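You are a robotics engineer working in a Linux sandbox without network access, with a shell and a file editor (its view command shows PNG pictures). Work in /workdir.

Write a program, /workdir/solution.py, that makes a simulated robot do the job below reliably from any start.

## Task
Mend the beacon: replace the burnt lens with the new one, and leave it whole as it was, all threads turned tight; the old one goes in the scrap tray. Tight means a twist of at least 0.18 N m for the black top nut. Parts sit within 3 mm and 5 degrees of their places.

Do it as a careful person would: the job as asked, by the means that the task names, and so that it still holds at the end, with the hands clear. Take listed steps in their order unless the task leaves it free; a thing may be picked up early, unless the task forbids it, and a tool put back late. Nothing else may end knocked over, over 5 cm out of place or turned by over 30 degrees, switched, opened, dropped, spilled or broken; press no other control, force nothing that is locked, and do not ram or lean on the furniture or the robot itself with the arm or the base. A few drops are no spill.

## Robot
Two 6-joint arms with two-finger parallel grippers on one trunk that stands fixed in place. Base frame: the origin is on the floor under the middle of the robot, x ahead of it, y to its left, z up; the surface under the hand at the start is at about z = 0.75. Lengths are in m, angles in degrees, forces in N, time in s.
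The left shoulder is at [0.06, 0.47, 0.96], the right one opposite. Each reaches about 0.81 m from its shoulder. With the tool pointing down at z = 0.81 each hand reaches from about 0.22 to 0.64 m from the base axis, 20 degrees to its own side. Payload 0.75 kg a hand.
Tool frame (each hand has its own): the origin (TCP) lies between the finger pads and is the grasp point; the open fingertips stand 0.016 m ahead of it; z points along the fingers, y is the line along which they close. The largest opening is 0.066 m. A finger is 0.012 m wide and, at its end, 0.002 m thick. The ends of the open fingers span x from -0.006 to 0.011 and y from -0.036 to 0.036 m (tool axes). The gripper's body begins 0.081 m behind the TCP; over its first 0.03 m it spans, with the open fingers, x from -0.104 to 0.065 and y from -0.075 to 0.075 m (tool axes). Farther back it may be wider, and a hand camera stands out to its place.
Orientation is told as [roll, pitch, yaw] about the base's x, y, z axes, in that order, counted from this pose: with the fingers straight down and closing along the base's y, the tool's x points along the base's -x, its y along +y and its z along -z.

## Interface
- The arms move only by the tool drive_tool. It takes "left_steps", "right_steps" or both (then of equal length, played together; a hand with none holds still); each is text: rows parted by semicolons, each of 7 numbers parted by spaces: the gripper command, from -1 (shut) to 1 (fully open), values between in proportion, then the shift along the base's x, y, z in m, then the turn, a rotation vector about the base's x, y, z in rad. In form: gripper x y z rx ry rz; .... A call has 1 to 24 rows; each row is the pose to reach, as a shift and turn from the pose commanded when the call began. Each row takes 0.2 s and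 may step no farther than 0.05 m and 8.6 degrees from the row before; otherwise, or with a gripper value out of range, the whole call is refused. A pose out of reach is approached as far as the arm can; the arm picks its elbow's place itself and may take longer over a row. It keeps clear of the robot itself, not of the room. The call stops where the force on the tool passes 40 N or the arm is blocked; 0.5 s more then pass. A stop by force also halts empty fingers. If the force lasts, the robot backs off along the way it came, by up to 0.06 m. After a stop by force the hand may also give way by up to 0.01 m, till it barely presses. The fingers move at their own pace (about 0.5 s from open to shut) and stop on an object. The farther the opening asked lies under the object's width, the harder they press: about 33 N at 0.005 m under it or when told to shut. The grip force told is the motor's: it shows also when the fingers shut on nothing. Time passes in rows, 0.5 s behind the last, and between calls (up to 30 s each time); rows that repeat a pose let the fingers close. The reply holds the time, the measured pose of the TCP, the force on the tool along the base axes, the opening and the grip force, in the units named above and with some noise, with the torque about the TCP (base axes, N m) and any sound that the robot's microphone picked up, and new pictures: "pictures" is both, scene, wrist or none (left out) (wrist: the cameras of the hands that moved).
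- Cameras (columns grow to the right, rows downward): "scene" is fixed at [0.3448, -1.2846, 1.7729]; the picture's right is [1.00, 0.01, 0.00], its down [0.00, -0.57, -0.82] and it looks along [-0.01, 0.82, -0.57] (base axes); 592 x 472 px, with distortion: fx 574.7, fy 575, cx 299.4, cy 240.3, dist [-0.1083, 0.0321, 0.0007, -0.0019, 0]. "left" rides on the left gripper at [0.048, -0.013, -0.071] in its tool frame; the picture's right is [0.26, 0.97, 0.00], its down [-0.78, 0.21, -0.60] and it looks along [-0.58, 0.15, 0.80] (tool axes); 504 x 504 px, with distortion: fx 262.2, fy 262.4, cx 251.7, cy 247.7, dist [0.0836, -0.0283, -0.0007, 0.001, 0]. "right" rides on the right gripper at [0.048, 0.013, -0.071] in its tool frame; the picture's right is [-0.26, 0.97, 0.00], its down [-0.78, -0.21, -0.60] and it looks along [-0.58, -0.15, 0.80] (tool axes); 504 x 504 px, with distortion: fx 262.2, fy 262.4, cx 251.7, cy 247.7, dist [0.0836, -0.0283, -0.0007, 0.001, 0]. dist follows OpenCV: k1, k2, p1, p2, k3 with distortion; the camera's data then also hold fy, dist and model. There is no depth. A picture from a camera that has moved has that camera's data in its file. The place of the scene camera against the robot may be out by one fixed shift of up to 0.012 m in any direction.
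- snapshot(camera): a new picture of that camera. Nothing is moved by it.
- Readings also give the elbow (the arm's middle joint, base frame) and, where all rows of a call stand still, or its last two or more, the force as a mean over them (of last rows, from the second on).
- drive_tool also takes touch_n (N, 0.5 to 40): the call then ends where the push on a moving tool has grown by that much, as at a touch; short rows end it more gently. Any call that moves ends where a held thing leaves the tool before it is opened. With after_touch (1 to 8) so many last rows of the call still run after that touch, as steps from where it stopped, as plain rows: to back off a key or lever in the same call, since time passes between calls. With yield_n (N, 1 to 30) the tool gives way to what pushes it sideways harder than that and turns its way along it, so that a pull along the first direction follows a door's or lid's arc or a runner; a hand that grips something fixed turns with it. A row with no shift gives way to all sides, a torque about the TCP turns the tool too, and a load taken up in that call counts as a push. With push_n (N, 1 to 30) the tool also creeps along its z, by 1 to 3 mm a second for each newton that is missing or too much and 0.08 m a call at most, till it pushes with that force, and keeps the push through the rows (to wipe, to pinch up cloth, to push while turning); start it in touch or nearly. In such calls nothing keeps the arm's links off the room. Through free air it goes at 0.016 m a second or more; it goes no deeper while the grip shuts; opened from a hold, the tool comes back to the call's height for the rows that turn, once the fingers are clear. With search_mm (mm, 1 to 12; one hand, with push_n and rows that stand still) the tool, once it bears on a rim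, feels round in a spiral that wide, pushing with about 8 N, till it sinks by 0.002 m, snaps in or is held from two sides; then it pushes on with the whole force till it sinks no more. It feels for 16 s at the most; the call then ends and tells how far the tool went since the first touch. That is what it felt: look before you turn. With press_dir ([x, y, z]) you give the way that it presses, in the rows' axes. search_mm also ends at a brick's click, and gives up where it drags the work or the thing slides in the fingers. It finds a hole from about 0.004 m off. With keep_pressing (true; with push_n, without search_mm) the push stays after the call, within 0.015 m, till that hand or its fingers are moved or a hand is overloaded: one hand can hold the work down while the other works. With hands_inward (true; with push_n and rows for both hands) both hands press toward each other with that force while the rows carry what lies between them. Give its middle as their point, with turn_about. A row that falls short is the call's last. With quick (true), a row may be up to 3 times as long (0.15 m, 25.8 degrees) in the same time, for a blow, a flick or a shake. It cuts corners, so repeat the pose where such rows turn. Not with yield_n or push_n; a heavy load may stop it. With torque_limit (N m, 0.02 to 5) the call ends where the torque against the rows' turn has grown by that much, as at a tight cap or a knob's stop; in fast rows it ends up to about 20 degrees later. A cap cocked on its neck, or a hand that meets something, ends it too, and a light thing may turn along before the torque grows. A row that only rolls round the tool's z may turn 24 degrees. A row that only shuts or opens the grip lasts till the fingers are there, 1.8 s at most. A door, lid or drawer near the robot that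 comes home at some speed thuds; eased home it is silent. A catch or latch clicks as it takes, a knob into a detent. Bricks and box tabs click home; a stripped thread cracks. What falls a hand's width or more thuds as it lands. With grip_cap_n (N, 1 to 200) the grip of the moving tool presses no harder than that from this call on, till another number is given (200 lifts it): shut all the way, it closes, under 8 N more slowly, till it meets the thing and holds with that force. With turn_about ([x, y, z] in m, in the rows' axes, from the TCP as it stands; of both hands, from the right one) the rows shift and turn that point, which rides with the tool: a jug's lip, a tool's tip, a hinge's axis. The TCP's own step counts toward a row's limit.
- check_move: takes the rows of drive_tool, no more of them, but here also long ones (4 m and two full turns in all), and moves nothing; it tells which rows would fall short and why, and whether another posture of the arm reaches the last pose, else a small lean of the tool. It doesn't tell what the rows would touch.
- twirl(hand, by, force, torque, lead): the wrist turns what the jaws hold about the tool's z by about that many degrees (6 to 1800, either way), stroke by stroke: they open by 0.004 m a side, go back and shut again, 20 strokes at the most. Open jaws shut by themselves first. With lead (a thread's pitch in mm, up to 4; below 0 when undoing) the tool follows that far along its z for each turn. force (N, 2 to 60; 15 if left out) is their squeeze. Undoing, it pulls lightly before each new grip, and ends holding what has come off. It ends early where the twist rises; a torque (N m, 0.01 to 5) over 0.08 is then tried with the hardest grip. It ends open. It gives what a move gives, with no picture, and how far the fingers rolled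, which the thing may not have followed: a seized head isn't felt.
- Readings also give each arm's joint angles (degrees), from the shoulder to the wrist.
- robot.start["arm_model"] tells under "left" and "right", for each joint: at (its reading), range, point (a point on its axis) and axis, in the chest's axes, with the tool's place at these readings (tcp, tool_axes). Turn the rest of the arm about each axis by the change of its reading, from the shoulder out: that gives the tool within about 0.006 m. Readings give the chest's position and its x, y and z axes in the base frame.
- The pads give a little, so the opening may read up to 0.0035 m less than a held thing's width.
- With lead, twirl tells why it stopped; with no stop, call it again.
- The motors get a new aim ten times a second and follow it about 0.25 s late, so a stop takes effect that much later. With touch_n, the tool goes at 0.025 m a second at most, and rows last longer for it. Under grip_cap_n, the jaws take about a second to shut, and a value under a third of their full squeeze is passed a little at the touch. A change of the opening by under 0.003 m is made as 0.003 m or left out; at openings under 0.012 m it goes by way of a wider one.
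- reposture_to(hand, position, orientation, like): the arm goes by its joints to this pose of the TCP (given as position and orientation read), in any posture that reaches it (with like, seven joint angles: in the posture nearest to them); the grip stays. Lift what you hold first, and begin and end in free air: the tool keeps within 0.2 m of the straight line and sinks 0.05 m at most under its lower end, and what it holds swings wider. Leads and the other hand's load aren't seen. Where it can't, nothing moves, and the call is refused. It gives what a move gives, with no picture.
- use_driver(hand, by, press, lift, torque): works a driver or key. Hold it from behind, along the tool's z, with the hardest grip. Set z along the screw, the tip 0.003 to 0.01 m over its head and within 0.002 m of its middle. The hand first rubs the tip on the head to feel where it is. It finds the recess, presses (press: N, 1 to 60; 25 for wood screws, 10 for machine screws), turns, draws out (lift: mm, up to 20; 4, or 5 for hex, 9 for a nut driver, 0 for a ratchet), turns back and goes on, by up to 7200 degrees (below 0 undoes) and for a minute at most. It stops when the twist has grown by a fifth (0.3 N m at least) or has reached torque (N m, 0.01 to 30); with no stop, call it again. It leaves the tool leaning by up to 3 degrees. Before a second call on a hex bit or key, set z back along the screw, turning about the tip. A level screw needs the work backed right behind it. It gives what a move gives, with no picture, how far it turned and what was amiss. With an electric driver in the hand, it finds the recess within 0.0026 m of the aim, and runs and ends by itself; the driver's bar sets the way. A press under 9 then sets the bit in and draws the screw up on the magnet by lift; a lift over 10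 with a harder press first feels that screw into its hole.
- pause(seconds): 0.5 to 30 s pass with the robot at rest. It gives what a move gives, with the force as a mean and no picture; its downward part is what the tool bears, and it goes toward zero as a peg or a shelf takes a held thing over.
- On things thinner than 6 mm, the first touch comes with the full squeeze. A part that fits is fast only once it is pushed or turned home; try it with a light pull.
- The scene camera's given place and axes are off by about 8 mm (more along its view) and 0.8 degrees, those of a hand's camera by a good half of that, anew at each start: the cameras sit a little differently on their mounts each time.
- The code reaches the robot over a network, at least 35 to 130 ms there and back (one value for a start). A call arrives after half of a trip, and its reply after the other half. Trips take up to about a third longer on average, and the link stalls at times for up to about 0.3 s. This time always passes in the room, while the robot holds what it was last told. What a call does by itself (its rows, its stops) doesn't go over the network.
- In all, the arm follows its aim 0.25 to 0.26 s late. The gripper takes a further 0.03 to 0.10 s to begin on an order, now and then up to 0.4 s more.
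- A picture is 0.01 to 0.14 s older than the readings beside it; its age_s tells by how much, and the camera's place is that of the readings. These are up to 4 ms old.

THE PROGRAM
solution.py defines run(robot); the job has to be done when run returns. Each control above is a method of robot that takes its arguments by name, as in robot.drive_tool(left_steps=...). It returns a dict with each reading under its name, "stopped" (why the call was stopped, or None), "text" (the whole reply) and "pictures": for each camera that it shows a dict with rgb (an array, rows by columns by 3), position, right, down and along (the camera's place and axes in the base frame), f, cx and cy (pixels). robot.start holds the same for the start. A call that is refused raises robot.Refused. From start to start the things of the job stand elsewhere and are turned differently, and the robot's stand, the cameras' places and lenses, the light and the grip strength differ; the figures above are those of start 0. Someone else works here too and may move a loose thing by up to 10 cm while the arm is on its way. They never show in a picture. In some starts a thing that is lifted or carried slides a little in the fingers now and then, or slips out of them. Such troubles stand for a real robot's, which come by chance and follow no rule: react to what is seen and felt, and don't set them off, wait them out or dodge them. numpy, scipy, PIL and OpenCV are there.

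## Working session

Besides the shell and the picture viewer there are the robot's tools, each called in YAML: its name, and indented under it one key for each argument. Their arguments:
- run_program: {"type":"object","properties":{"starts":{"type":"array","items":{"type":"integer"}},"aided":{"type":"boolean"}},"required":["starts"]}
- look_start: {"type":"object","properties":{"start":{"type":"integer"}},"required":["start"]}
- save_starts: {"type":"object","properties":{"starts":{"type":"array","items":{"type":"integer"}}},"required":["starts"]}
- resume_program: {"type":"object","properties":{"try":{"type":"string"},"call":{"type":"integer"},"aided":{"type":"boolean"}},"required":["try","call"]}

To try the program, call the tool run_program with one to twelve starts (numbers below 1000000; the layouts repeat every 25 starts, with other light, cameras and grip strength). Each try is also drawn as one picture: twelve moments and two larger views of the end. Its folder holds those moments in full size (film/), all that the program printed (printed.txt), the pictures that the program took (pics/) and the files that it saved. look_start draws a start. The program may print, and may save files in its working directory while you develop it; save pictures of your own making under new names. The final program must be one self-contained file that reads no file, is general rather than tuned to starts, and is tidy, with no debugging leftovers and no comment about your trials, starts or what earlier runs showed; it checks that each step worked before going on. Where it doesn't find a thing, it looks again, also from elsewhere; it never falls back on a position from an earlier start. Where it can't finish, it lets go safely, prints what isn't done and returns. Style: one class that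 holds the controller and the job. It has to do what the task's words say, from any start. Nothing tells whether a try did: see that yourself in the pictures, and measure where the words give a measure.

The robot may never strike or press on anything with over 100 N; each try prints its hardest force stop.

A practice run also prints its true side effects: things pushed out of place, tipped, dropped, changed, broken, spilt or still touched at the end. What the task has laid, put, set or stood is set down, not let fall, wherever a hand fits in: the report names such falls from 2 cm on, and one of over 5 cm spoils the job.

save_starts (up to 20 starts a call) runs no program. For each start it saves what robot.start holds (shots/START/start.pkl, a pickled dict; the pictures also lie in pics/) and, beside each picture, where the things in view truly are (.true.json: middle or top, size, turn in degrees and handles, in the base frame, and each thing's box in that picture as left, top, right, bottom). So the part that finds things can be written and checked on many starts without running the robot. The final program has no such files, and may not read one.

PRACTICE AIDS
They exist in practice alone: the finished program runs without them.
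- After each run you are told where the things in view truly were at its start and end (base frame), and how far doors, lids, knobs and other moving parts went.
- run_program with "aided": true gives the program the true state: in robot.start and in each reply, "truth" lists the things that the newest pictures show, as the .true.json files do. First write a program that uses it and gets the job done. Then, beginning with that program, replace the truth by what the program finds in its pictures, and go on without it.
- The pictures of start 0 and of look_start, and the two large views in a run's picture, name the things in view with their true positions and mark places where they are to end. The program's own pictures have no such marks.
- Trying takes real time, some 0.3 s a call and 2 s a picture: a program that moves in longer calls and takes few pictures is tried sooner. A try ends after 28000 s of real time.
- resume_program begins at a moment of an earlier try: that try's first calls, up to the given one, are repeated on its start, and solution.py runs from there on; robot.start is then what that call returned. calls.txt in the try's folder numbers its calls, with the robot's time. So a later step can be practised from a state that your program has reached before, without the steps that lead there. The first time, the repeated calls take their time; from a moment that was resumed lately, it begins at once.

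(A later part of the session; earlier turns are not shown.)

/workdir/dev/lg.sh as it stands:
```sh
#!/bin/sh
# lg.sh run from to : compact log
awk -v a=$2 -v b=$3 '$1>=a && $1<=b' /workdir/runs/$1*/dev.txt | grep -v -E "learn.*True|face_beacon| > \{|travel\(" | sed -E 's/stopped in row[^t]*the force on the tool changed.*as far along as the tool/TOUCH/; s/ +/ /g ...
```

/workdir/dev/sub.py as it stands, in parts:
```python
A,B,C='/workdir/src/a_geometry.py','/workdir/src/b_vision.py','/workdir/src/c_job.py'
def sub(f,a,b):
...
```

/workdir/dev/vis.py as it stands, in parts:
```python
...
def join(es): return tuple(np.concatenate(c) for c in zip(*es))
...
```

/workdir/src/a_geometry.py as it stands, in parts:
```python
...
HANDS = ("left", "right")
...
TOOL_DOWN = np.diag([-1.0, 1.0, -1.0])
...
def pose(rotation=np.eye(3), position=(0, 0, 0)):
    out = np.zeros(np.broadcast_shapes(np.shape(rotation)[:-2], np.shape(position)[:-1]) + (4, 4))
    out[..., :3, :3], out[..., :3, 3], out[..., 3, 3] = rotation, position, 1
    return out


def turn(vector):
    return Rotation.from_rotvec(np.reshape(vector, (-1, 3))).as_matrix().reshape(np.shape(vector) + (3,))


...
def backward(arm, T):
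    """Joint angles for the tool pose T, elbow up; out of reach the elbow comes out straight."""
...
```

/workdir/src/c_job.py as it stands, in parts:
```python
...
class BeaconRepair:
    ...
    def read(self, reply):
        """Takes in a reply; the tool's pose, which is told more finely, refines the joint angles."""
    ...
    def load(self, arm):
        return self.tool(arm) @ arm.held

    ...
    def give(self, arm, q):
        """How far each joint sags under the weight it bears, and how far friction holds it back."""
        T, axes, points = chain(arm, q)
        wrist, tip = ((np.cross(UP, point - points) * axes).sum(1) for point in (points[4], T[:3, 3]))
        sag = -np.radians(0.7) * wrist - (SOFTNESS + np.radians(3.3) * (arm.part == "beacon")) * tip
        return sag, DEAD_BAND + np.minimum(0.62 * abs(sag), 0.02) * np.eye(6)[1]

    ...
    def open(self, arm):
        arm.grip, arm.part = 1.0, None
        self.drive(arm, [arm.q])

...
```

View /workdir/runs/024_start1/film.png

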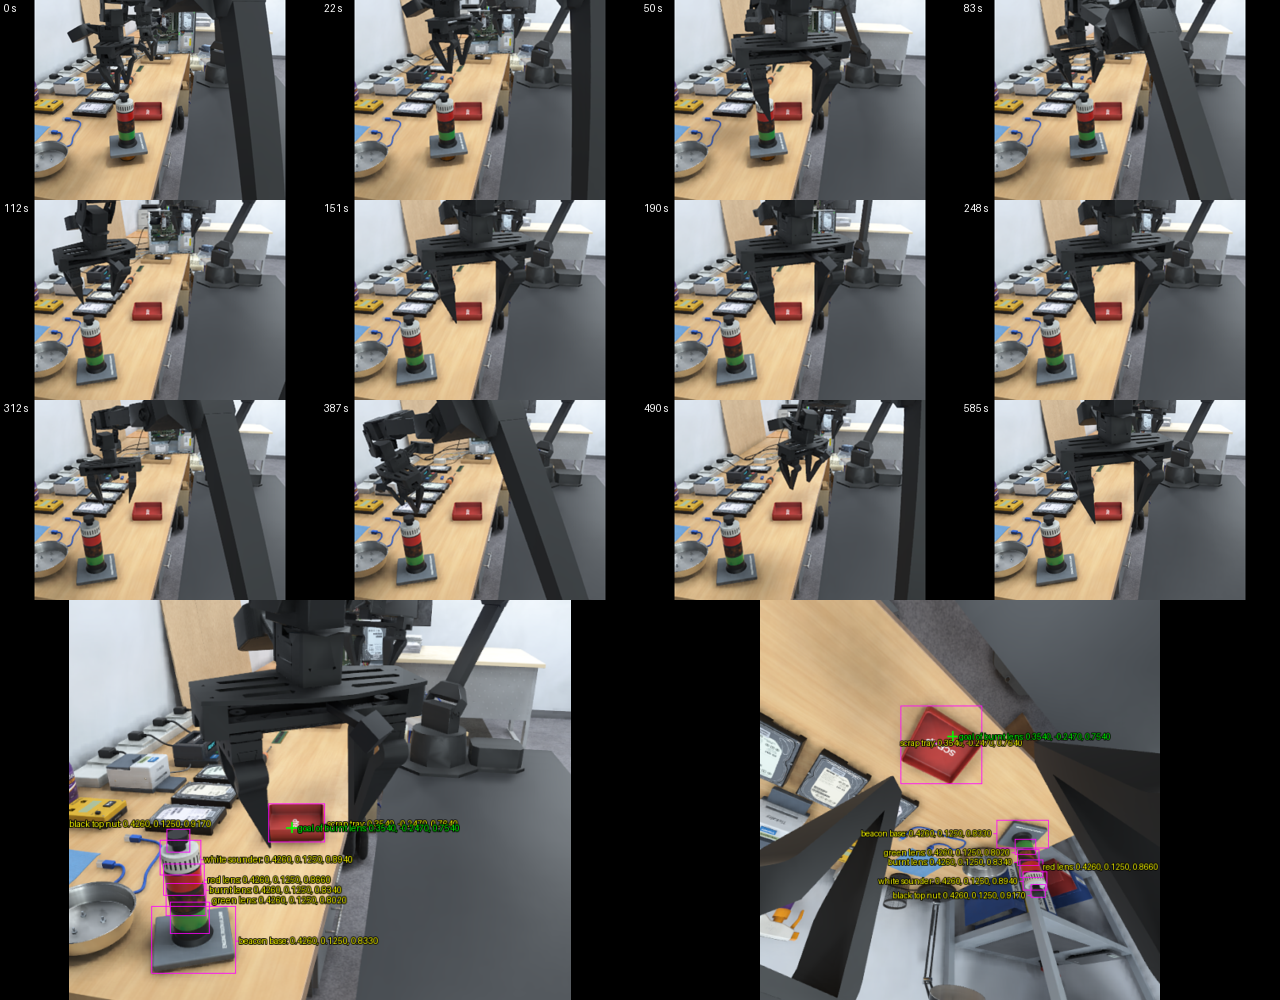

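```bash
cd /workdir && sed -i 's#runs/$1\*/dev.txt#runs/$1/dev.txt#' dev/lg.sh && cat > /tmp/c1.py <<'E'
import pickle,sys,numpy as np
run,a,b=sys.argv[1],int(sys.argv[2]),int(sys.argv[3])
hand=sys.argv[4] if len(sys.argv)>4 else 'left'
calls=pickle.load(open(f'/workdir/runs/{run}/calls.pkl','rb'))
for i in range(a,b+1):
    n,k,o=calls[i-1]
    rows=k.get(hand+'_steps','')
    last=rows.split(';')[-1] if rows else ''
    print(i,n,o['t'],len(rows.split(';')),' '.join('%.3f'%float(x) for x in last.split()),'|',o[hand+'_position'],o[hand+'_orientation'],o[hand+'_contact_force'],o[hand+'_width'],(o.get('stopped') or '')[:20], {x:y for x,y in k.items() if 'steps' not in x and x not in('position','orientation','like')})
    ex=[l for l in o['text'].split('\n') if not l.startswith(('left','right','chest','t:','taken','truth','stopped'))]
    if ex: print('      ',' '.join(ex)[:200])
    for t in o.get('truth',[]):
        if t['name'] in sys.argv[5:]: print('        ',t['name'],t['centre'],t.get('tilt'))
E
python3 /tmp/c1.py 024_start1 37 50 left 'new lens' 'beacon base'; python3 /tmp/c1.py 024_start10 37 52 left 'new lens' 'beacon base'; python3 /tmp/c1.py 024_start12 36 52 left 'new lens' 'beacon base'
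```

```text
37 drive_tool 88.9 1 1.000 -0.001 0.001 0.010 -0.018 -0.008 0.015 | [0.3576, 0.0307, 0.9284] [-0.8, -0.3, -43.2] [2.6, -5.3, -0.1] 0.0659  {'touch_n': 15}
         beacon base [0.357, 0.035, 0.863] 0
         new lens [0.357, 0.044, 0.766] 0
38 drive_tool 89.7 1 1.000 0.000 0.001 -0.000 0.005 -0.002 -0.000 | [0.3581, 0.0312, 0.9283] [-0.8, -0.3, -43.1] [1.9, -4.5, -0.5] 0.0659  {}
         beacon base [0.357, 0.035, 0.863] 0
         new lens [0.357, 0.044, 0.766] 0
39 drive_tool 91.0 3 -1.000 -0.000 0.000 0.000 -0.000 -0.000 -0.000 | [0.3581, 0.0313, 0.9284] [-0.9, -0.3, -43.1] [2.5, -5.6, 0.3] 0.0489  {'grip_cap_n': 200}
         beacon base [0.357, 0.035, 0.863] 0
         new lens [0.358, 0.044, 0.766] 0
40 drive_tool 92.6 5 -1.000 0.002 -0.003 0.049 -0.053 -0.037 -0.001 | [0.3586, 0.0318, 0.9503] [-0.8, -0.1, -43.0] [0.3, -0.9, -15.0] 0.0489  {}
         beacon base [0.358, 0.035, 0.885] 0
         new lens [0.358, 0.045, 0.766] 0
41 drive_tool 97.9 23 -1.000 0.075 0.095 -0.005 0.016 -0.013 -0.008 | [0.4263, 0.1128, 0.9279] [-1.8, 1.5, -44.3] [12.2, -15.9, -6.6] 0.0489  {}
         beacon base [0.423, 0.115, 0.863] 2
         new lens [0.4, 0.091, 0.767] 2
42 drive_tool 100.5 18 -1.000 0.001 -0.006 -0.082 0.044 0.075 0.001 | [0.4348, 0.1245, 0.9277] [-1.0, 1.9, -43.4] [0.0, -0.7, -1.1] 0.0489 stopped in row 2 (le {'touch_n': 4}
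         beacon base [0.432, 0.128, 0.863] 1
         new lens [0.411, 0.104, 0.766] 0
43 reposture_to 101.3 1  | [0.4347, 0.1246, 0.9279] [-1.0, 1.9, -43.3] [-1.5, 1.3, -12.1] 0.0489  {'hand': 'left'}
         beacon base [0.432, 0.128, 0.863] 1
         new lens [0.411, 0.104, 0.766] 0
44 drive_tool 102.7 18 -1.000 0.000 -0.000 -0.048 0.018 0.019 -0.003 | [0.4353, 0.1242, 0.9278] [-1.0, 1.6, -43.4] [-0.4, 0.2, -3.1] 0.0489 stopped in row 3 (le {'touch_n': 4}
         beacon base [0.433, 0.128, 0.863] 1
         new lens [0.411, 0.104, 0.766] 1
45 reposture_to 103.5 1  | [0.4351, 0.1242, 0.9281] [-1.0, 1.7, -43.3] [-1.3, 1.9, -12.1] 0.0489  {'hand': 'left'}
         beacon base [0.433, 0.128, 0.863] 1
         new lens [0.411, 0.104, 0.766] 0
46 reposture_to 104.4 1  | [0.4353, 0.124, 0.9279] [-1.0, 1.6, -43.4] [0.9, 0.2, -5.8] 0.0489  {'hand': 'left'}
         beacon base [0.433, 0.127, 0.863] 1
         new lens [0.411, 0.104, 0.766] 0
47 drive_tool 105.5 1 1.000 0.000 -0.000 -0.000 0.000 0.000 -0.000 | [0.4357, 0.1244, 0.9279] [-1.0, 1.6, -43.3] [0.2, 0.3, -1.0] 0.0659  {}
         beacon base [0.436, 0.132, 0.862] 5
         new lens [0.411, 0.104, 0.766] 1
48 drive_tool 107.5 7 1.000 0.003 0.001 0.051 0.003 0.003 0.008 | [0.4392, 0.1256, 0.9815] [-0.8, 1.6, -42.9] [-3.7, 4.1, -1.3] 0.0658  {}
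         beacon base [0.426, 0.124, 0.834] 1
         new lens [0.183, 0.01, 0.737] 27
49 drive_tool 112.5 20 1.000 -0.087 0.085 0.054 -0.202 -0.222 0.039 | [0.3535, 0.2066, 1.0369] [-1.2, -15.3, -40.8] [2.4, -1.5, 1.1] 0.0658  {}
       heard: thud, thud
         beacon base [0.426, 0.125, 0.833] 0
         new lens [0.88, -0.216, 0.025] 90
37 drive_tool 92.3 8 1.000 -0.000 -0.000 -0.041 0.000 0.001 -0.003 | [0.3492, 0.1532, 0.9278] [1.4, -0.1, -47.8] [-0.3, -0.6, 1.1] 0.0661  {'touch_n': 15}
         beacon base [0.348, 0.157, 0.863] 0
         new lens [0.351, 0.169, 0.766] 0
38 drive_tool 93.0 1 1.000 0.001 0.001 0.000 0.006 -0.005 -0.003 | [0.3489, 0.1536, 0.9274] [1.4, 0.0, -47.8] [-0.1, 0.3, 1.3] 0.0661  {}
         beacon base [0.348, 0.157, 0.863] 0
         new lens [0.351, 0.169, 0.766] 0
39 drive_tool 94.4 3 -1.000 0.000 -0.000 -0.000 -0.000 -0.000 -0.000 | [0.3492, 0.1539, 0.9273] [1.5, 0.0, -47.9] [-0.2, 0.2, 3.8] 0.049  {'grip_cap_n': 200}
         beacon base [0.348, 0.156, 0.863] 0
         new lens [0.351, 0.169, 0.766] 0
40 drive_tool 96.0 5 -1.000 0.005 -0.005 0.055 -0.064 -0.058 0.002 | [0.3486, 0.1544, 0.9476] [1.6, 0.6, -48.0] [0.3, -0.3, -15.1] 0.049  {}
         beacon base [0.347, 0.157, 0.883] 1
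         new lens [0.351, 0.169, 0.766] 0
41 drive_tool 101.3 24 -1.000 0.057 -0.108 -0.007 0.012 0.020 0.018 | [0.4098, 0.0467, 0.949] [1.5, 0.2, -47.3] [-5.7, 7.3, -14.4] 0.049  {}
         beacon base [0.409, 0.05, 0.885] 0
         new lens [0.351, 0.169, 0.766] 0
42 drive_tool 103.2 24 -1.000 -0.000 -0.000 -0.058 0.014 0.011 -0.004 | [0.4082, 0.0471, 0.9388] [1.6, 1.4, -47.0] [0.5, 0.3, -11.5] 0.049 stopped in row 3 (le {'touch_n': 4}
         beacon base [0.406, 0.051, 0.875] 1
         new lens [0.351, 0.169, 0.766] 0
43 reposture_to 104.0 1  | [0.4074, 0.0473, 0.9375] [1.5, 1.6, -47.0] [-2.6, 3.9, -15.6] 0.049  {'hand': 'left'}
         beacon base [0.405, 0.052, 0.874] 2
         new lens [0.351, 0.169, 0.766] 0
44 drive_tool 105.1 23 -1.000 0.001 -0.001 -0.060 0.023 0.018 -0.004 | [0.4078, 0.0481, 0.9275] [1.7, 2.5, -47.0] [0.3, 0.9, -12.5] 0.049 stopped in row 3 (le {'touch_n': 4}
         beacon base [0.405, 0.053, 0.864] 2
         new lens [0.351, 0.169, 0.766] 0
45 reposture_to 105.9 1  | [0.4076, 0.0474, 0.9276] [1.6, 2.3, -47.0] [1.3, -1.9, -13.3] 0.049  {'hand': 'left'}
         beacon base [0.405, 0.052, 0.864] 2
         new lens [0.351, 0.169, 0.766] 0
46 drive_tool 107.4 19 -1.000 0.001 -0.001 -0.049 0.017 0.014 -0.003 | [0.4079, 0.0479, 0.9178] [1.7, 2.7, -47.1] [0.2, 0.5, -12.2] 0.049 stopped in row 4 (le {'touch_n': 4}
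         beacon base [0.405, 0.053, 0.854] 3
         new lens [0.351, 0.169, 0.766] 0
47 reposture_to 108.2 1  | [0.4086, 0.0477, 0.9168] [1.9, 2.6, -47.1] [1.5, -1.4, -14.8] 0.049  {'hand': 'left'}
         beacon base [0.406, 0.053, 0.853] 3
         new lens [0.351, 0.169, 0.766] 0
48 drive_tool 111.2 13 -1.000 0.000 -0.000 -0.039 0.018 0.015 0.004 | [0.4086, 0.0476, 0.8985] [1.7, 2.4, -47.1] [0.2, 2.0, -5.0] 0.049 stopped in row 10 (l {'touch_n': 4}
         beacon base [0.406, 0.052, 0.835] 2
         new lens [0.351, 0.169, 0.766] 0
49 reposture_to 112.1 1  | [0.4084, 0.0475, 0.8984] [1.7, 2.4, -47.1] [1.7, -2.5, -13.7] 0.049  {'hand': 'left'}
         beacon base [0.406, 0.052, 0.835] 2
         new lens [0.351, 0.169, 0.766] 0
50 reposture_to 112.9 1  | [0.4082, 0.0478, 0.8977] [1.6, 2.4, -47.1] [-0.6, 2.2, -6.3] 0.049  {'hand': 'left'}
         beacon base [0.406, 0.051, 0.834] 1
         new lens [0.351, 0.169, 0.766] 0
51 drive_tool 113.8 1 1.000 0.000 -0.000 -0.000 -0.000 -0.000 -0.000 | [0.4084, 0.0475, 0.8976] [1.6, 2.3, -47.1] [2.4, -1.3, 0.1] 0.0659  {}
         beacon base [0.406, 0.053, 0.833] 0
         new lens [0.351, 0.169, 0.766] 0
52 drive_tool 115.8 7 1.000 0.001 -0.001 0.049 0.006 0.005 0.005 | [0.4093, 0.0461, 0.9509] [1.7, 2.7, -46.9] [-3.4, 5.0, -0.9] 0.0659  {}
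         beacon base [0.406, 0.053, 0.833] 0
         new lens [0.351, 0.169, 0.766] 0
36 drive_tool 97.0 14 1.000 0.020 0.021 -0.012 -0.091 -0.072 0.002 | [0.2467, 0.3588, 0.9672] [7.0, -46.5, -53.7] [1.2, -0.6, 0.8] 0.066  {}
         beacon base [0.39, 0.182, 0.863] 0
         new lens [0.388, 0.175, 0.766] 0Traceback (most recent call last):
  File "/tmp/c1.py", line 9, in <module>
    print(i,n,o['t'],len(rows.split(';')),' '.join('%.3f'%float(x) for x in last.split()),'|',o[hand+'_position'],o[hand+'_orientation'],o[hand+'_contact_force'],o[hand+'_width'],(o.get('stopped') or '')[:20], {x:y for x,y in k.items() if 'steps' not in x and x not in('position','orientation','like')})
              ~^^^^^
KeyError: 't'
Traceback (most recent call last):
  File "/tmp/c1.py", line 9, in <module>
    print(i,n,o['t'],len(rows.split(';')),' '.join('%.3f'%float(x) for x in last.split()),'|',o[hand+'_position'],o[hand+'_orientation'],o[hand+'_contact_force'],o[hand+'_width'],(o.get('stopped') or '')[:20], {x:y for x,y in k.items() if 'steps' not in x and x not in('position','orientation','like')})
              ~^^^^^
KeyError: 't'
```

```bash
cd /workdir && sed -i "s/    rows=k.get/    if 't' not in o: print(i,n); continue\n    rows=k.get/" /tmp/c1.py && cat dev/off3.py | head -40; cat > /tmp/c2.py <<'E'
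import pickle,sys,numpy as np
sys.path.insert(0,'/workdir')
src=open('/workdir/src/a_geometry.py').read()+open('/workdir/src/b_vision.py').read()+open('/workdir/src/c_job.py').read()
exec(src)
np.set_printoptions(suppress=True,precision=2,linewidth=200)
def go(run,a,b,hand='left'):
    calls=pickle.load(open(f'/workdir/runs/{run}/calls.pkl','rb'))
    j=BeaconRepair.__new__(BeaconRepair); j.__dict__.update(pickle.load(open(f'/workdir/runs/{run}/job.pkl','rb')))
    arm=j.arms[HANDS.index(hand)]; cmd=None; prev=None
    for i,(n,k,o) in enumerate(calls,1):
        if 't' not in o: continue
        if n=='reposture_to' and k['hand']==hand: cmd=pose(Rotation.from_euler('xyz',k['orientation'],degrees=True).as_matrix()@TOOL_DOWN,k['position'])
        elif n=='drive_tool' and hand+'_steps' in k:
            r=np.array(k[hand+'_steps'].split(';')[-1].split(),float)
            cmd=pose(turn(r[4:])@cmd[:3,:3],cmd[:3,3]+r[1:4])
        else: 
            j.read(o); prev=arm.q; continue
        j.read(o)
        if a<=i<=b and not o.get('stopped'):
            arm.part='beacon' if o[hand+'_width']<.055 else None
            sag,band=j.give(arm,arm.q)
            print(i,n[:5],'dq',np.degrees(arm.q-prev)[:5],'cmd-q',np.degrees(backward(arm,cmd)-arm.q)[:5],'sag',np.degrees(sag)[1:5],'band',np.degrees(band)[1:3],'z',o[hand+'_position'][2],'Fz',o[hand+'_contact_force'][2])
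        prev=arm.q
go('024_start1',38,41); go('024_start10',38,48); 
E
python3 /tmp/c2.py; grep -n "carry_beacon\|lower(left, 0.7500)" runs/024_start1[02]/dev.txt | cut -c1-200
```

```text
import sys,pickle,os,glob,json
exec(''.join(open('/workdir/src/'+f).read() for f in ('a_geometry.py','b_vision.py','c_job.py')))
np.set_printoptions(suppress=True, precision=2, linewidth=200)
def mm(x): return np.asarray(x) * ([1e3] * 3 + [57.3] * 3)[:len(x)]
class Replay:
    "views of an earlier dev run, with the final calibration"
    def __init__(s,run):
        s.dir=glob.glob(f'/workdir/runs/{run}')[0]; s.calls=pickle.load(open(s.dir+'/calls.pkl','rb'))
        s.j=BeaconRepair.__new__(BeaconRepair); s.j.__dict__.update(pickle.load(open(s.dir+'/job.pkl','rb')))
        s.snaps=[i+1 for i,c in enumerate(s.calls) if c[0]=='snapshot']
        s.files=sorted(f for f in glob.glob(s.dir+'/pics/*.png') if not os.path.basename(f).startswith('000'))
    def view(s,n):
        j=s.j; f=s.files[s.snaps.index(n)]; p=json.load(open(f[:-3]+'json')); p['rgb']=cv2.imread(f)[...,::-1]
        v=make_view(p); v.arm=j.arms[HANDS.index(s.calls[n-1][1]['camera'])]
        last=[c[2] for c in s.calls[:n] if 'left_position' in c[2]]
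        if last: j.read(last[-1])
        v.q=v.arm.q; v.truth={t['name']:t for t in s.calls[n-1][2].get('truth',[])}
        for hull in finger_hulls(v.arm.width): cover(v, apply(inverse(v.arm.mount), hull))
        return v
def chroma(v):
    image=v.image; r, g, b = np.moveaxis(image, -1, 0)
    warm = (r > 1.3 * b) & (r < 2.6 * b) & (g > 1.1 * b) & (r > 1.05 * g) & (r < 1.7 * g) & (g > 50)
    wood = np.median(image[warm], 0); r, g, b = np.moveaxis(np.log((image + 6) / (wood + 6)), -1, 0)
    return np.stack([r - g, g - b, (r + g + b) / 3],-1)
def overlay(view, fits, name='/workdir/v/m.jpg', k=2):
    im = cv2.resize((255 * (view.image.clip(0, 255) / 255.) ** .75).astype(np.uint8), None, fx=k, fy=k, interpolation=cv2.INTER_CUBIC)
    for f in fits:
        if f is None or not hasattr(f, 'edges'): continue
        for a, g in zip(to_pixels(view, apply(f.T, f.edges[:, :3])), f.good):
            cv2.circle(im, tuple(np.round((a + .5) * k - .5).astype(int)), 1, (0, 255, 255) if g else (255, 0, 255), -1)
    cv2.imwrite(name, im[..., ::-1])
38 drive dq [ 0.08 -0.06  0.14 -0.   -0.09] cmd-q [ 0.31 -2.15 -0.29  0.14  0.29] sag [-1.17 -0.66 -0.01 -0.  ] band [0.79 0.51] z 0.9283 Fz -0.5
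39 drive dq [ 0.04 -0.04  0.05 -0.09 -0.03] cmd-q [ 0.27 -2.11 -0.34  0.23  0.32] sag [-2.92 -1.65 -0.02 -0.01] band [1.22 0.51] z 0.9284 Fz 0.3
40 drive dq [ 0.06 -0.22 -3.81  0.06  4.28] cmd-q [ 0.21 -4.28 -1.65  0.18 -0.12] sag [-2.92 -1.65 -0.02 -0.01] band [1.22 0.51] z 0.9503 Fz -15.0
41 drive dq [11.86 -2.59  8.88 -1.04 -4.51] cmd-q [ 1.51 -7.22 -0.27  0.91  0.01] sag [-2.82 -1.61 -0.04  0.03] band [1.22 0.51] z 0.9279 Fz -6.6
38 drive dq [ 0.01 -0.01  0.09 -0.    0.  ] cmd-q [-0.19 -0.25 -0.29  0.22  0.18] sag [-0.94 -0.62  0.02  0.  ] band [0.65 0.51] z 0.9274 Fz 1.3
39 drive dq [ 0.01  0.01  0.01  0.1  -0.01] cmd-q [-0.21 -0.26 -0.31  0.12  0.2 ] sag [-2.36 -1.55  0.03  0.  ] band [1.22 0.51] z 0.9273 Fz 3.8
40 drive dq [-0.06 -0.95 -2.64  0.06  4.19] cmd-q [-0.15 -3.78 -1.89  0.06 -0.23] sag [-2.35 -1.57  0.04  0.01] band [1.22 0.51] z 0.9476 Fz -15.1
41 drive dq [ -2.67  27.35 -46.06  -0.17  18.38] cmd-q [-0.45 -1.98 -2.12  0.06 -0.09] sag [-3.02 -1.64  0.04  0.01] band [1.22 0.51] z 0.949 Fz -14.4
43 repos dq [-0.01  0.02  0.21 -0.11 -0.02] cmd-q [ 0.01 -3.04 -1.83  0.15  0.05] sag [-3.01 -1.62  0.03  0.04] band [1.22 0.51] z 0.9375 Fz -15.6
45 repos dq [-0.03 -0.05  0.06 -0.08 -0.19] cmd-q [ 0.03 -2.96 -1.67  0.12  0.25] sag [-3.02 -1.61  0.03  0.05] band [1.22 0.51] z 0.9276 Fz -13.3
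47 repos dq [-0.03  0.1   0.01  0.2  -0.2 ] cmd-q [ 0.03 -3.11 -1.62 -0.17  0.26] sag [-3.02 -1.6   0.04  0.06] band [1.22 0.51] z 0.9168 Fz -14.8
runs/024_start10/dev.txt:46:  33    80  carry_beacon([], [])
runs/024_start10/dev.txt:63:  49   112   lower(left, 0.7500) -> 0.0009 tcp-B [  61.2 -106.6  119.5] w 49.0 Fz -13.7 M -0.01 foot-B [  55.8 -100.5  -29.0] tilt [ 1.6 -1.9]
runs/024_start10/dev.txt:115:  91   192    lower(left, 0.7500) -> 0.0005 tcp-B [-136.2   -0.8   25.8] w 47.5 Fz 0.8 M -0.01 foot-B [-136.4    0.1    0.7] tilt [ 0.1 -0.6]
runs/024_start10/dev.txt:118:  95   196  carry_beacon([], [])
runs/024_start10/dev.txt:129: 106   218   lower(left, 0.7500) -> 0.0013 tcp-B [-49.8 100.8 147.0] w 49.1 Fz -14.5 M -0.01 foot-B [-52.9 103.1   1.4] tilt [ 0.4 -0.5]
runs/024_start10/dev.txt:241: 221   408    lower(left, 0.7500) -> -0.0016 tcp-B [  16.1 -120.6   22.3] w 26.3 Fz -0.1 M 0.00 foot-B [  17.0 -122.3   -1.7] tilt [ 0.3 -0.5]
runs/024_start10/dev.txt:263: 242   436    lower(left, 0.7500) -> -0.0004 tcp-B [ 99.1 -84.4  25.9] w 49.0 Fz -0.9 M 0.04 foot-B [ 97.5 -82.8  -0.5] tilt [0.3 0.0]
runs/024_start10/dev.txt:285: 260   462    lower(left, 0.7500) -> 0.0010 tcp-B [ 58.8 116.3  27.8] w 49.0 Fz 0.1 M -0.01 foot-B [ 57.6 116.8   0.9] tilt [0.2 0.3]
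runs/024_start12/dev.txt:45:  37    97  carry_beacon([], [])
runs/024_start12/dev.txt:56:  54   137   lower(left, 0.7500) -> 0.0006 tcp-B [-95.3  65.6 122.7] w 48.2 Fz -10.7 M 0.02 foot-B [-96.4  66.8 -29.3] tilt [-0.2 -0.1]
runs/024_start12/dev.txt:109: 100   227    lower(left, 0.7500) -> -0.0013 tcp-B [ -20.7 -139.8   28.3] w 49.0 Fz -0.3 M 0.02 foot-B [ -21.4 -137.7   -1.2] tilt [-0.0  0.1]
runs/024_start12/dev.txt:112: 104   231  carry_beacon([], [])
runs/024_start12/dev.txt:123: 117   253   lower(left, 0.7500) -> -0.0005 tcp-B [104.0 -67.9 149.8] w 48.2 Fz -13.4 M -0.01 foot-B [102.5 -66.6  -0.3] tilt [-0.2 -0.0]
runs/024_start12/dev.txt:238: 230   443    lower(left, 0.7500) -> 0.0003 tcp-B [  0.3 129.5  22.2] w 25.9 Fz 1.5 M -0.02 foot-B [ -1.5 129.8   0.6] tilt [ 0.0 -0.0]
runs/024_start12/dev.txt:260: 250   472    lower(left, 0.7500) -> 0.0004 tcp-B [-122.2   48.4   19.5] w 48.2 Fz 0.8 M 0.02 foot-B [-122.2   51.4    0.7] tilt [ 0.2 -0.6]
runs/024_start12/dev.txt:282: 276   507    lower(left, 0.7500) -> 0.0002 tcp-B [-83.0 128.8  33.9] w 48.2 Fz -0.3 M 0.00 foot-B [-84.2 130.5   0.5] tilt [ 0.1 -0.4]
```

```bash
cd /workdir && sed -i '$d' /tmp/c2.py && cp /tmp/c2.py /tmp/c2lib.py && cat >> /tmp/c2.py <<'E'
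print('10'); go('024_start10',99,107); print('12'); go('024_start12',41,55); print('12'); go('024_start12',108,118)
E
python3 /tmp/c2.py;  python3 /tmp/c1.py 024_start10 101 107 left 'beacon base'; python3 /tmp/c1.py 024_start12 44 54 left 'beacon base' | cut -c1-170;  python3 /tmp/c1.py 024_start12 110 118 left 'beacon base' | cut -c1-170; grep END runs/024_start{1,10,12}/dev.txt
```

```text
10
99 drive dq [ 0.09  0.6   6.19 -0.06 -7.25] cmd-q [ 0.32 -0.5  -0.04 -0.09 -0.12] sag [-1.2  -0.65  0.02 -0.  ] band [0.81 0.51] z 0.8973 Fz 1.7
100 drive dq [-0.02 -0.05  0.58 -0.12 -0.31] cmd-q [ 0.34 -0.45 -0.62 -0.04  0.5 ] sag [-1.2  -0.65  0.01  0.  ] band [0.81 0.51] z 0.8947 Fz 0.0
101 drive dq [-0.01  0.15 -0.07  0.11 -0.29] cmd-q [ 0.35 -0.6  -0.55  0.07 -0.03] sag [-1.2  -0.65  0.02 -0.  ] band [0.81 0.51] z 0.8937 Fz 0.6
102 drive dq [ 0.04  0.07 -0.07  0.1   0.09] cmd-q [ 0.31 -0.67 -0.48 -0.03 -0.12] sag [-3.   -1.63  0.03 -0.  ] band [1.22 0.51] z 0.8934 Fz 0.7
103 drive dq [-0.02 -0.01 -3.76 -0.03  4.07] cmd-q [ 0.33 -4.82 -1.24  0.   -0.34] sag [-3.01 -1.64  0.03  0.01] band [1.22 0.51] z 0.913 Fz -13.9
104 drive dq [  3.05 -22.48  41.22   0.03 -17.72] cmd-q [ 0.39 -6.11 -0.76  0.12  0.24] sag [-2.38 -1.49  0.03  0.03] band [1.22 0.51] z 0.8998 Fz -17.4
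106 repos dq [-0.03  0.01 -0.04 -0.    0.12] cmd-q [ 0.03 -2.4  -1.46  0.03 -0.11] sag [-2.39 -1.49  0.03  0.01] band [1.22 0.51] z 0.8946 Fz -14.5
107 repos dq [ 0.03 -0.04  0.08 -0.1  -0.22] cmd-q [-0.03 -0.92 -0.67  0.11  0.23] sag [-2.39 -1.49  0.03  0.01] band [1.22 0.51] z 0.8945 Fz -5.3
12
41 drive dq [-0.32  1.05  4.67  0.48 -6.02] cmd-q [-0.44 -0.53  0.35  0.08 -0.41] sag [-0.98 -0.66  0.06 -0.01] band [0.68 0.51] z 0.9707 Fz 2.0
42 drive dq [-0.11  1.83  5.82 -0.33 -7.59] cmd-q [-0.33 -0.42 -0.23  0.    0.01] sag [-0.97 -0.63  0.05 -0.01] band [0.67 0.51] z 0.9271 Fz 0.7
43 drive dq [ 0.02 -0.15  0.    0.21  0.18] cmd-q [ 0.36 -1.48 -1.49 -0.04  0.32] sag [-0.97 -0.63  0.06 -0.01] band [0.67 0.51] z 0.9283 Fz -2.0
44 drive dq [ 0.16 -0.04 -0.24 -0.03 -0.33] cmd-q [ 0.2  -1.44 -1.25  0.19 -0.06] sag [-0.98 -0.64  0.06 -0.02] band [0.68 0.51] z 0.9299 Fz -1.5
45 drive dq [-0.01 -0.08  0.   -0.01 -0.2 ] cmd-q [ 0.21 -1.36 -1.25 -0.27  0.6 ] sag [-0.98 -0.64  0.06 -0.02] band [0.68 0.51] z 0.9305 Fz -0.8
46 drive dq [ 0.02 -0.02 -0.04 -0.09  0.47] cmd-q [ 0.19 -1.34 -1.2  -0.41  0.4 ] sag [-0.98 -0.64  0.06 -0.02] band [0.67 0.51] z 0.9308 Fz -0.6
47 drive dq [-0.   -0.01  0.04 -0.42 -0.09] cmd-q [ 0.2  -1.32 -1.24 -0.08  0.62] sag [-0.98 -0.64  0.05 -0.02] band [0.67 0.51] z 0.9306 Fz -0.6
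48 drive dq [ 0.13  0.01 -0.08 -0.    0.14] cmd-q [ 0.07 -1.33 -1.16  0.32  0.42] sag [-0.98 -0.64  0.05 -0.02] band [0.67 0.51] z 0.9309 Fz -0.8
49 drive dq [ 0.01  0.   -0.04 -0.    0.04] cmd-q [ 0.06 -1.33 -1.12 -0.08  0.5 ] sag [-0.98 -0.64  0.05 -0.02] band [0.67 0.51] z 0.9311 Fz -1.3
50 drive dq [-0.01  0.04 -0.13  0.02  0.39] cmd-q [ 0.07 -1.38 -0.99 -0.1   0.11] sag [-2.44 -1.59  0.1  -0.03] band [1.22 0.51] z 0.9314 Fz -1.0
51 drive dq [-0.05 -1.19 -2.24  0.12  3.46] cmd-q [ 0.12 -3.54 -2.4  -0.21  0.4 ] sag [-2.44 -1.62  0.11 -0.03] band [1.22 0.51] z 0.9518 Fz -15.8
52 drive dq [ -2.37 -21.43  27.81  -0.28  -6.89] cmd-q [-0.39 -2.71 -0.73 -0.06 -0.2 ] sag [-1.8  -1.57  0.09 -0.04] band [1.19 0.51] z 0.9559 Fz -14.2
54 repos dq [-0.04 -0.02  0.01  0.1   0.02] cmd-q [ 0.04 -1.78 -1.44 -0.02 -0.05] sag [-1.8  -1.43  0.08 -0.03] band [1.19 0.51] z 0.9018 Fz -10.7
55 repos dq [-0.02  0.06 -0.05 -0.    0.08] cmd-q [ 0.02 -0.78 -0.52  0.04 -0.1 ] sag [-1.8  -1.43  0.08 -0.03] band [1.19 0.51] z 0.9017 Fz -4.5
12
108 drive dq [-0.67  3.59  4.5   0.07 -8.3 ] cmd-q [ 0.1   0.19 -0.32 -0.24 -0.23] sag [-0.71 -0.57  0.04 -0.01] band [0.51 0.51] z 0.9 Fz 1.2
109 drive dq [ 0.27  0.21 -0.03 -0.25  0.4 ] cmd-q [ 0.51  0.15 -1.3  -0.12 -0.14] sag [-0.71 -0.56  0.04 -0.01] band [0.51 0.51] z 0.8989 Fz 0.0
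110 drive dq [ 0.39  0.25 -0.49  0.1  -0.04] cmd-q [ 0.36 -0.09 -1.09  0.14 -0.32] sag [-0.72 -0.57  0.04 -0.01] band [0.52 0.51] z 0.8997 Fz -0.1
111 drive dq [-0.03  0.03 -0.07  0.    0.15] cmd-q [ 0.39 -0.13 -1.02 -0.27  0.05] sag [-0.72 -0.57  0.04 -0.01] band [0.52 0.51] z 0.8998 Fz -0.3
112 drive dq [ 0.05 -0.01 -0.01 -0.22  0.02] cmd-q [ 0.35 -0.12 -1.01 -0.22  0.14] sag [-0.72 -0.57  0.04 -0.01] band [0.52 0.51] z 0.8998 Fz -0.2
113 drive dq [ 0.06  0.05 -0.06 -0.    0.11] cmd-q [ 0.29 -0.17 -0.96 -0.22  0.04] sag [-1.8  -1.42  0.08 -0.02] band [1.19 0.51] z 0.8998 Fz 0.4
114 drive dq [ 0.1  -2.36 -2.11 -0.11  4.09] cmd-q [ 0.18 -2.65 -1.98 -0.1   0.29] sag [-1.8  -1.49  0.09 -0.03] band [1.19 0.51] z 0.9228 Fz -15.7
115 drive dq [  2.77  20.98 -28.91   0.32   8.59] cmd-q [ 0.24 -1.63 -2.    0.01  0.23] sag [-2.45 -1.57  0.11 -0.01] band [1.22 0.51] z 0.9206 Fz -14.2
117 repos dq [ 0.   -0.03  0.02 -0.    0.01] cmd-q [-0.   -2.44 -1.56  0.1  -0.04] sag [-2.46 -1.54  0.1  -0.02] band [1.22 0.51] z 0.9001 Fz -13.4
118 repos dq [ 0.02  0.01  0.01 -0.01 -0.01] cmd-q [-0.02 -0.99 -0.62  0.06  0.  ] sag [-2.46 -1.54  0.1  -0.02] band [1.22 0.51] z 0.9 Fz -5.1
101 drive_tool 205.4 1 1.000 0.002 -0.002 0.000 -0.009 -0.012 -0.001 | [0.4072, 0.0495, 0.8937] [1.3, -0.2, -47.3] [0.1, -0.5, 0.6] 0.0661  {}
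         beacon base [0.406, 0.053, 0.833] 0
102 drive_tool 206.8 3 -1.000 -0.000 0.000 0.000 0.000 0.000 -0.000 | [0.4077, 0.05, 0.8934] [1.4, -0.1, -47.4] [-1.7, 1.6, 0.7] 0.0491  {'grip_cap_n': 200}
         beacon base [0.406, 0.053, 0.833] 0
103 drive_tool 208.5 5 -1.000 0.004 -0.004 0.064 -0.065 -0.054 0.002 | [0.4083, 0.0489, 0.913] [1.4, 0.2, -47.6] [3.3, -5.0, -13.9] 0.0491  {}
         beacon base [0.407, 0.052, 0.853] 0
104 drive_tool 213.7 23 -1.000 -0.055 0.105 -0.016 0.016 0.005 -0.008 | [0.3531, 0.1529, 0.8998] [1.3, 1.3, -48.2] [8.0, -8.7, -17.4] 0.0491  {}
         beacon base [0.355, 0.151, 0.839] 8
105 drive_tool 216.9 7 -1.000 -0.001 0.001 -0.050 0.058 0.054 -0.001 | [0.3565, 0.1523, 0.8945] [1.3, 0.5, -47.9] [2.2, -0.5, 0.6] 0.0491 stopped in row 7 (le {'touch_n': 4}
         beacon base [0.354, 0.154, 0.833] 0
106 reposture_to 217.7 1  | [0.3562, 0.1523, 0.8946] [1.3, 0.6, -48.0] [0.1, -0.3, -14.5] 0.0491  {'hand': 'left'}
         beacon base [0.354, 0.155, 0.833] 0
107 reposture_to 218.4 1  | [0.3564, 0.152, 0.8945] [1.2, 0.4, -48.0] [0.9, -1.4, -5.3] 0.0491  {'hand': 'left'}
         beacon base [0.355, 0.154, 0.833] 0
44 drive_tool 117.6 1 1.000 0.002 -0.001 0.000 -0.006 -0.011 -0.002 | [0.3953, 0.1751, 0.9299] [5.0, -1.7, -47.4] [-0.9, -0.1, -1.5] 0.066  {}
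         beacon base [0.39, 0.182, 0.863] 0
45 drive_tool 118.5 1 1.000 -0.002 0.000 -0.000 -0.000 0.011 0.003 | [0.3957, 0.1745, 0.9305] [5.0, -2.0, -47.4] [0.2, -0.9, -0.8] 0.066  {}
         beacon base [0.39, 0.182, 0.863] 0
46 drive_tool 119.3 1 1.000 -0.001 0.000 -0.000 0.001 0.006 0.001 | [0.3946, 0.1754, 0.9308] [4.9, -1.6, -47.2] [0.7, -0.3, -0.6] 0.066  {}
         beacon base [0.39, 0.182, 0.863] 0
47 drive_tool 120.1 1 1.000 -0.001 0.000 -0.000 0.000 0.003 0.001 | [0.3937, 0.1743, 0.9306] [4.5, -1.7, -47.1] [0.7, -0.4, -0.6] 0.066  {}
         beacon base [0.39, 0.182, 0.863] 0
48 drive_tool 120.8 1 1.000 0.001 0.001 0.000 0.004 -0.005 -0.002 | [0.3943, 0.1751, 0.9309] [4.5, -1.6, -47.2] [0.2, -0.5, -0.8] 0.066  {}
         beacon base [0.39, 0.182, 0.863] 0
49 drive_tool 121.6 1 1.000 -0.001 -0.001 -0.000 -0.004 0.006 0.002 | [0.3944, 0.1751, 0.9311] [4.5, -1.6, -47.2] [-0.4, -0.9, -1.3] 0.066  {}
         beacon base [0.39, 0.182, 0.863] 0
50 drive_tool 123.0 3 -1.000 -0.000 -0.000 0.000 0.000 0.000 -0.000 | [0.3939, 0.1756, 0.9314] [4.5, -1.3, -47.0] [-0.5, 0.4, -1.0] 0.0482  {'grip_cap_n': 200}
         beacon base [0.39, 0.183, 0.863] 0
51 drive_tool 124.7 5 -1.000 0.003 -0.002 0.045 -0.039 -0.042 0.010 | [0.3937, 0.1762, 0.9518] [4.7, -1.3, -46.7] [1.3, -0.9, -15.8] 0.0482  {}
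         beacon base [0.39, 0.183, 0.884] 0
52 drive_tool 129.9 23 -1.000 -0.100 0.070 -0.017 0.008 0.022 -0.017 | [0.299, 0.245, 0.9559] [4.2, -2.0, -46.9] [3.6, -2.6, -14.2] 0.0482  {}
         beacon base [0.294, 0.249, 0.887] 1
53 drive_tool 135.8 24 -1.000 -0.000 -0.002 -0.065 0.023 0.030 -0.021 | [0.2982, 0.2434, 0.9017] [4.0, -1.6, -47.9] [-1.0, 0.4, -2.4] 0.0482 stopped in row 24 (l {'touch_
         beacon base [0.294, 0.25, 0.833] 0
54 reposture_to 136.6 1  | [0.2982, 0.2435, 0.9018] [4.1, -1.6, -47.9] [-1.0, -0.4, -10.7] 0.0482  {'hand': 'left'}
         beacon base [0.294, 0.25, 0.833] 0
110 drive_tool 239.5 1 1.000 0.003 -0.000 0.001 -0.004 -0.010 0.014 | [0.2981, 0.2439, 0.8997] [4.3, -1.2, -48.5] [-2.3, 1.5, -0.1] 0.0659  {'touch_n': 15}
         beacon base [0.294, 0.25, 0.833] 0
111 drive_tool 240.3 1 1.000 -0.002 0.001 -0.000 0.003 0.010 0.004 | [0.2979, 0.2439, 0.8998] [4.3, -1.1, -48.1] [-1.5, 1.9, -0.3] 0.0659  {}
         beacon base [0.294, 0.25, 0.833] 0
112 drive_tool 241.1 1 1.000 -0.001 -0.000 -0.000 -0.000 0.003 0.002 | [0.2976, 0.2437, 0.8998] [4.1, -1.1, -48.0] [-1.1, 1.1, -0.2] 0.0659  {}
         beacon base [0.294, 0.25, 0.833] 0
113 drive_tool 242.5 3 -1.000 -0.000 0.000 0.000 0.000 0.000 -0.000 | [0.2978, 0.244, 0.8998] [4.1, -1.0, -47.9] [-2.1, 1.5, 0.4] 0.0482  {'grip_cap_n': 200}
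         beacon base [0.294, 0.25, 0.833] 0
114 drive_tool 244.1 5 -1.000 0.005 -0.004 0.043 -0.044 -0.047 0.011 | [0.2988, 0.2442, 0.9228] [4.2, -1.4, -47.4] [0.1, -0.4, -15.7] 0.0482  {}
         beacon base [0.294, 0.249, 0.856] 0
115 drive_tool 249.3 23 -1.000 0.098 -0.065 -0.004 0.034 0.011 -0.001 | [0.397, 0.1768, 0.9206] [4.8, -0.5, -47.1] [-4.0, 3.4, -14.2] 0.0482  {}
         beacon base [0.394, 0.184, 0.854] 0
116 drive_tool 252.5 14 -1.000 -0.002 0.001 -0.033 0.009 0.013 -0.007 | [0.3986, 0.176, 0.9] [4.7, -0.9, -47.4] [1.3, 0.5, -1.7] 0.0482 stopped in row 13 (l {'touch_n': 4
         beacon base [0.396, 0.183, 0.833] 0
117 reposture_to 253.3 1  | [0.3985, 0.1761, 0.9001] [4.7, -0.9, -47.3] [0.0, 0.5, -13.4] 0.0482  {'hand': 'left'}
         beacon base [0.396, 0.183, 0.833] 0
118 reposture_to 254.3 1  | [0.3986, 0.1762, 0.9] [4.7, -0.9, -47.3] [1.2, 0.5, -5.1] 0.0482  {'hand': 'left'}
         beacon base [0.396, 0.183, 0.833] 0
runs/024_start1/dev.txt: 246   585  END mishaps {"the new lens isn't to be seen": 6} corner [250.0 270.0] ["the burnt lens isn't in the scrap tray", "the new lens isn't in", "the nut isn't drawn tight", "the work isn't checked"] cpu 51
runs/024_start10/dev.txt: 508   817  END mishaps {"the beacon doesn't look whole": 4} corner [205.0 350.0] [] cpu 43
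runs/024_start12/dev.txt: 516   841  END mishaps {} corner [205.0 400.0] [] cpu 43
```

```bash
cd /workdir && sh dev/lg.sh 024_start3 240 275 260; cat /tmp/d1.py | head -40
```

```text
 242 413 aim(left, [2.0 0.0 9.0], [411.4 271.9 769.0]) -> None tcp-B [55.9 203.4 26.0] w 66.0 Fz 0.1 M 0.03
 243 415 shut(left, red, 25) -> True tcp-B [55.7 204.4 25.6] w 48.3 Fz 3.0 M 0.03
 244 416 rise(left, 0.0150, 0.0060) -> None tcp-B [56.5 203.4 38.7] w 48.3 Fz -1.9 M -0.01 foot-B [54.8 202.9 12.3] tilt [0.2 0.2]
 245 418 rise(left, 0.0429, 0.0100) -> None tcp-B [57.9 203.0 82.4] w 48.3 Fz -1.3 M -0.01 foot-B [56.1 202.5 56.0] tilt [0.3 0.2]
 246 418 . pic 246 red score 0.93 share 0.77 like 0.94 moved [0.2 1.6 0.7 -0.4 -1.1 0.5]
 246 418 thread(left)
 248 422 . pic 248 red score 0.84 share 0.77 like 0.82 moved [-0.3 0.1 0.2 -0.1 0.6 0.2]
 248 422 . pic 248 beacon score 1.00 share 0.72 like 0.60 moved [0.1 -0.3 -0.3 -0.9 -0.9 0.2]
 250 425 reach(left, [358 67 948] h-45 l1, 0.0050) -> None miss [0.0 -0.6 0.4 0.1 0.2 -0.2]
 251 425 . pic 251 red score 0.84 share 0.77 like 0.70 moved [0.0 0.2 0.0 0.4 -0.2 -0.2]
 251 425 . pic 251 beacon score 0.95 share 0.75 like 0.60 moved [-0.3 0.3 -0.3 -0.2 -0.2 -0.1]
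 252 426 aim(left, [2.7 0.3 25.5], [355.8 69.4 749.8]) -> None tcp-B [1.7 -2.3 198.7] w 48.3 Fz -0.8 M 0.03 foot-B [-0.3 -0.2 173.2] tilt [-0.1 -0.2]
 253 428 rise(left, -0.0165, 0.0030, touch_n=4) -> None tcp-B [2.6 -1.9 181.6] w 48.3 Fz 1.7 M 0.06 foot-B [0.8 0.3 156.1] tilt [-0.4 -0.2]
 254 431 rise(left, -0.0501, 0.0080, touch_n=12) -> None tcp-B [2.7 -2.1 131.0] w 48.3 Fz 0.9 M 0.01 foot-B [0.9 0.1 105.5] tilt [-0.4 -0.2]
 256 434 rise(left, -0.0115, 0.0030, touch_n=4) -> stopped in row 5 (left hand): the force on the tool changed by as much as was asked; the commanded pose now lies on the row's line, as far along as the tool got tcp-B [2.3 -1.8 125.5] w 48.3 Fz -0.2 M -0.06 fo
 256 434 lower(left, 0.8498) -> 0.0000 tcp-B [2.3 -1.8 125.5] w 48.3 Fz -0.2 M -0.06 foot-B [0.4 0.4 100.0] tilt [-0.4 -0.3]
 259 438 shift(sounder)
 259 438 !!! shift RuntimeError('no grip serves to move the sounder') 
 259 438 recover()
 261 440 shift(sounder)
 261 440 !!! shift RuntimeError('no grip serves to move the sounder') 
 261 440 recover()
 263 443 shift(sounder)
 263 443 !!! shift RuntimeError('no grip serves to move the sounder') 
 263 443 recover()
 265 445 shift(sounder)
 265 445 !!! shift RuntimeError('no grip serves to move the sounder') 
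 265 445 recover()
 267 448 shift(sounder)
 267 448 !!! shift RuntimeError('no grip serves to move the sounder') 
 267 448 recover()
 269 450 shift(sounder)
 269 450 !!! shift RuntimeError('no grip serves to move the sounder') 
 269 450 recover()
 271 453 leave()
 272 457 END mishaps {'the sounder slipped out of the fingers': 1, 'no grip serves to move the sounder': 6} corner [250.0 350.0] ["the beacon isn't whole", "the nut isn't drawn tight", "the work isn't checked"] cpu 28
exec(open('/workdir/dev/off3.py').read())
def why(j,arm,q,loaded=False):
    spare = np.minimum(q - arm.limits[0], arm.limits[1] - q)
    errors=j.state[arm.errors]; spheres=HAND_SPHERES
    if loaded: spheres = np.vstack([spheres, np.r_[middle_of(arm.part, arm.held), np.hypot(RADIUS[arm.part], HEIGHT[arm.part] / 2)]])
    T, _, joints = chain(arm, q[None] + errors[:6])
    forearm = joints[:, 4:5] + np.array([[0], [0.3], [0.6]]) * (joints[:, 2:3] - joints[:, 4:5])
    points = np.concatenate([apply(T, spheres[:, :3]), forearm], 1) + errors[6:]
    radii = np.r_[spheres[:, 3], 0.05, 0.045, 0.045]
    print('q',np.degrees(q).round(),'cost %.1f'%j.strain(arm,q[None],loaded)[0],'clear',[int(1e3*(distance_to(s, points) - radii).min()) for s in j.solids(arm)])
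if __name__=='__main__':
  r=Replay('023_start0'); j=r.j
  print([(a.hand,a.resting,mm(j.tool(a)[:3,3])) for a in j.arms])
  for a in j.arms:
    print(np.degrees(a.limits))
    why(j,a,a.q); why(j,a,j.joints_for(a,rest_pose(a.side)))
```

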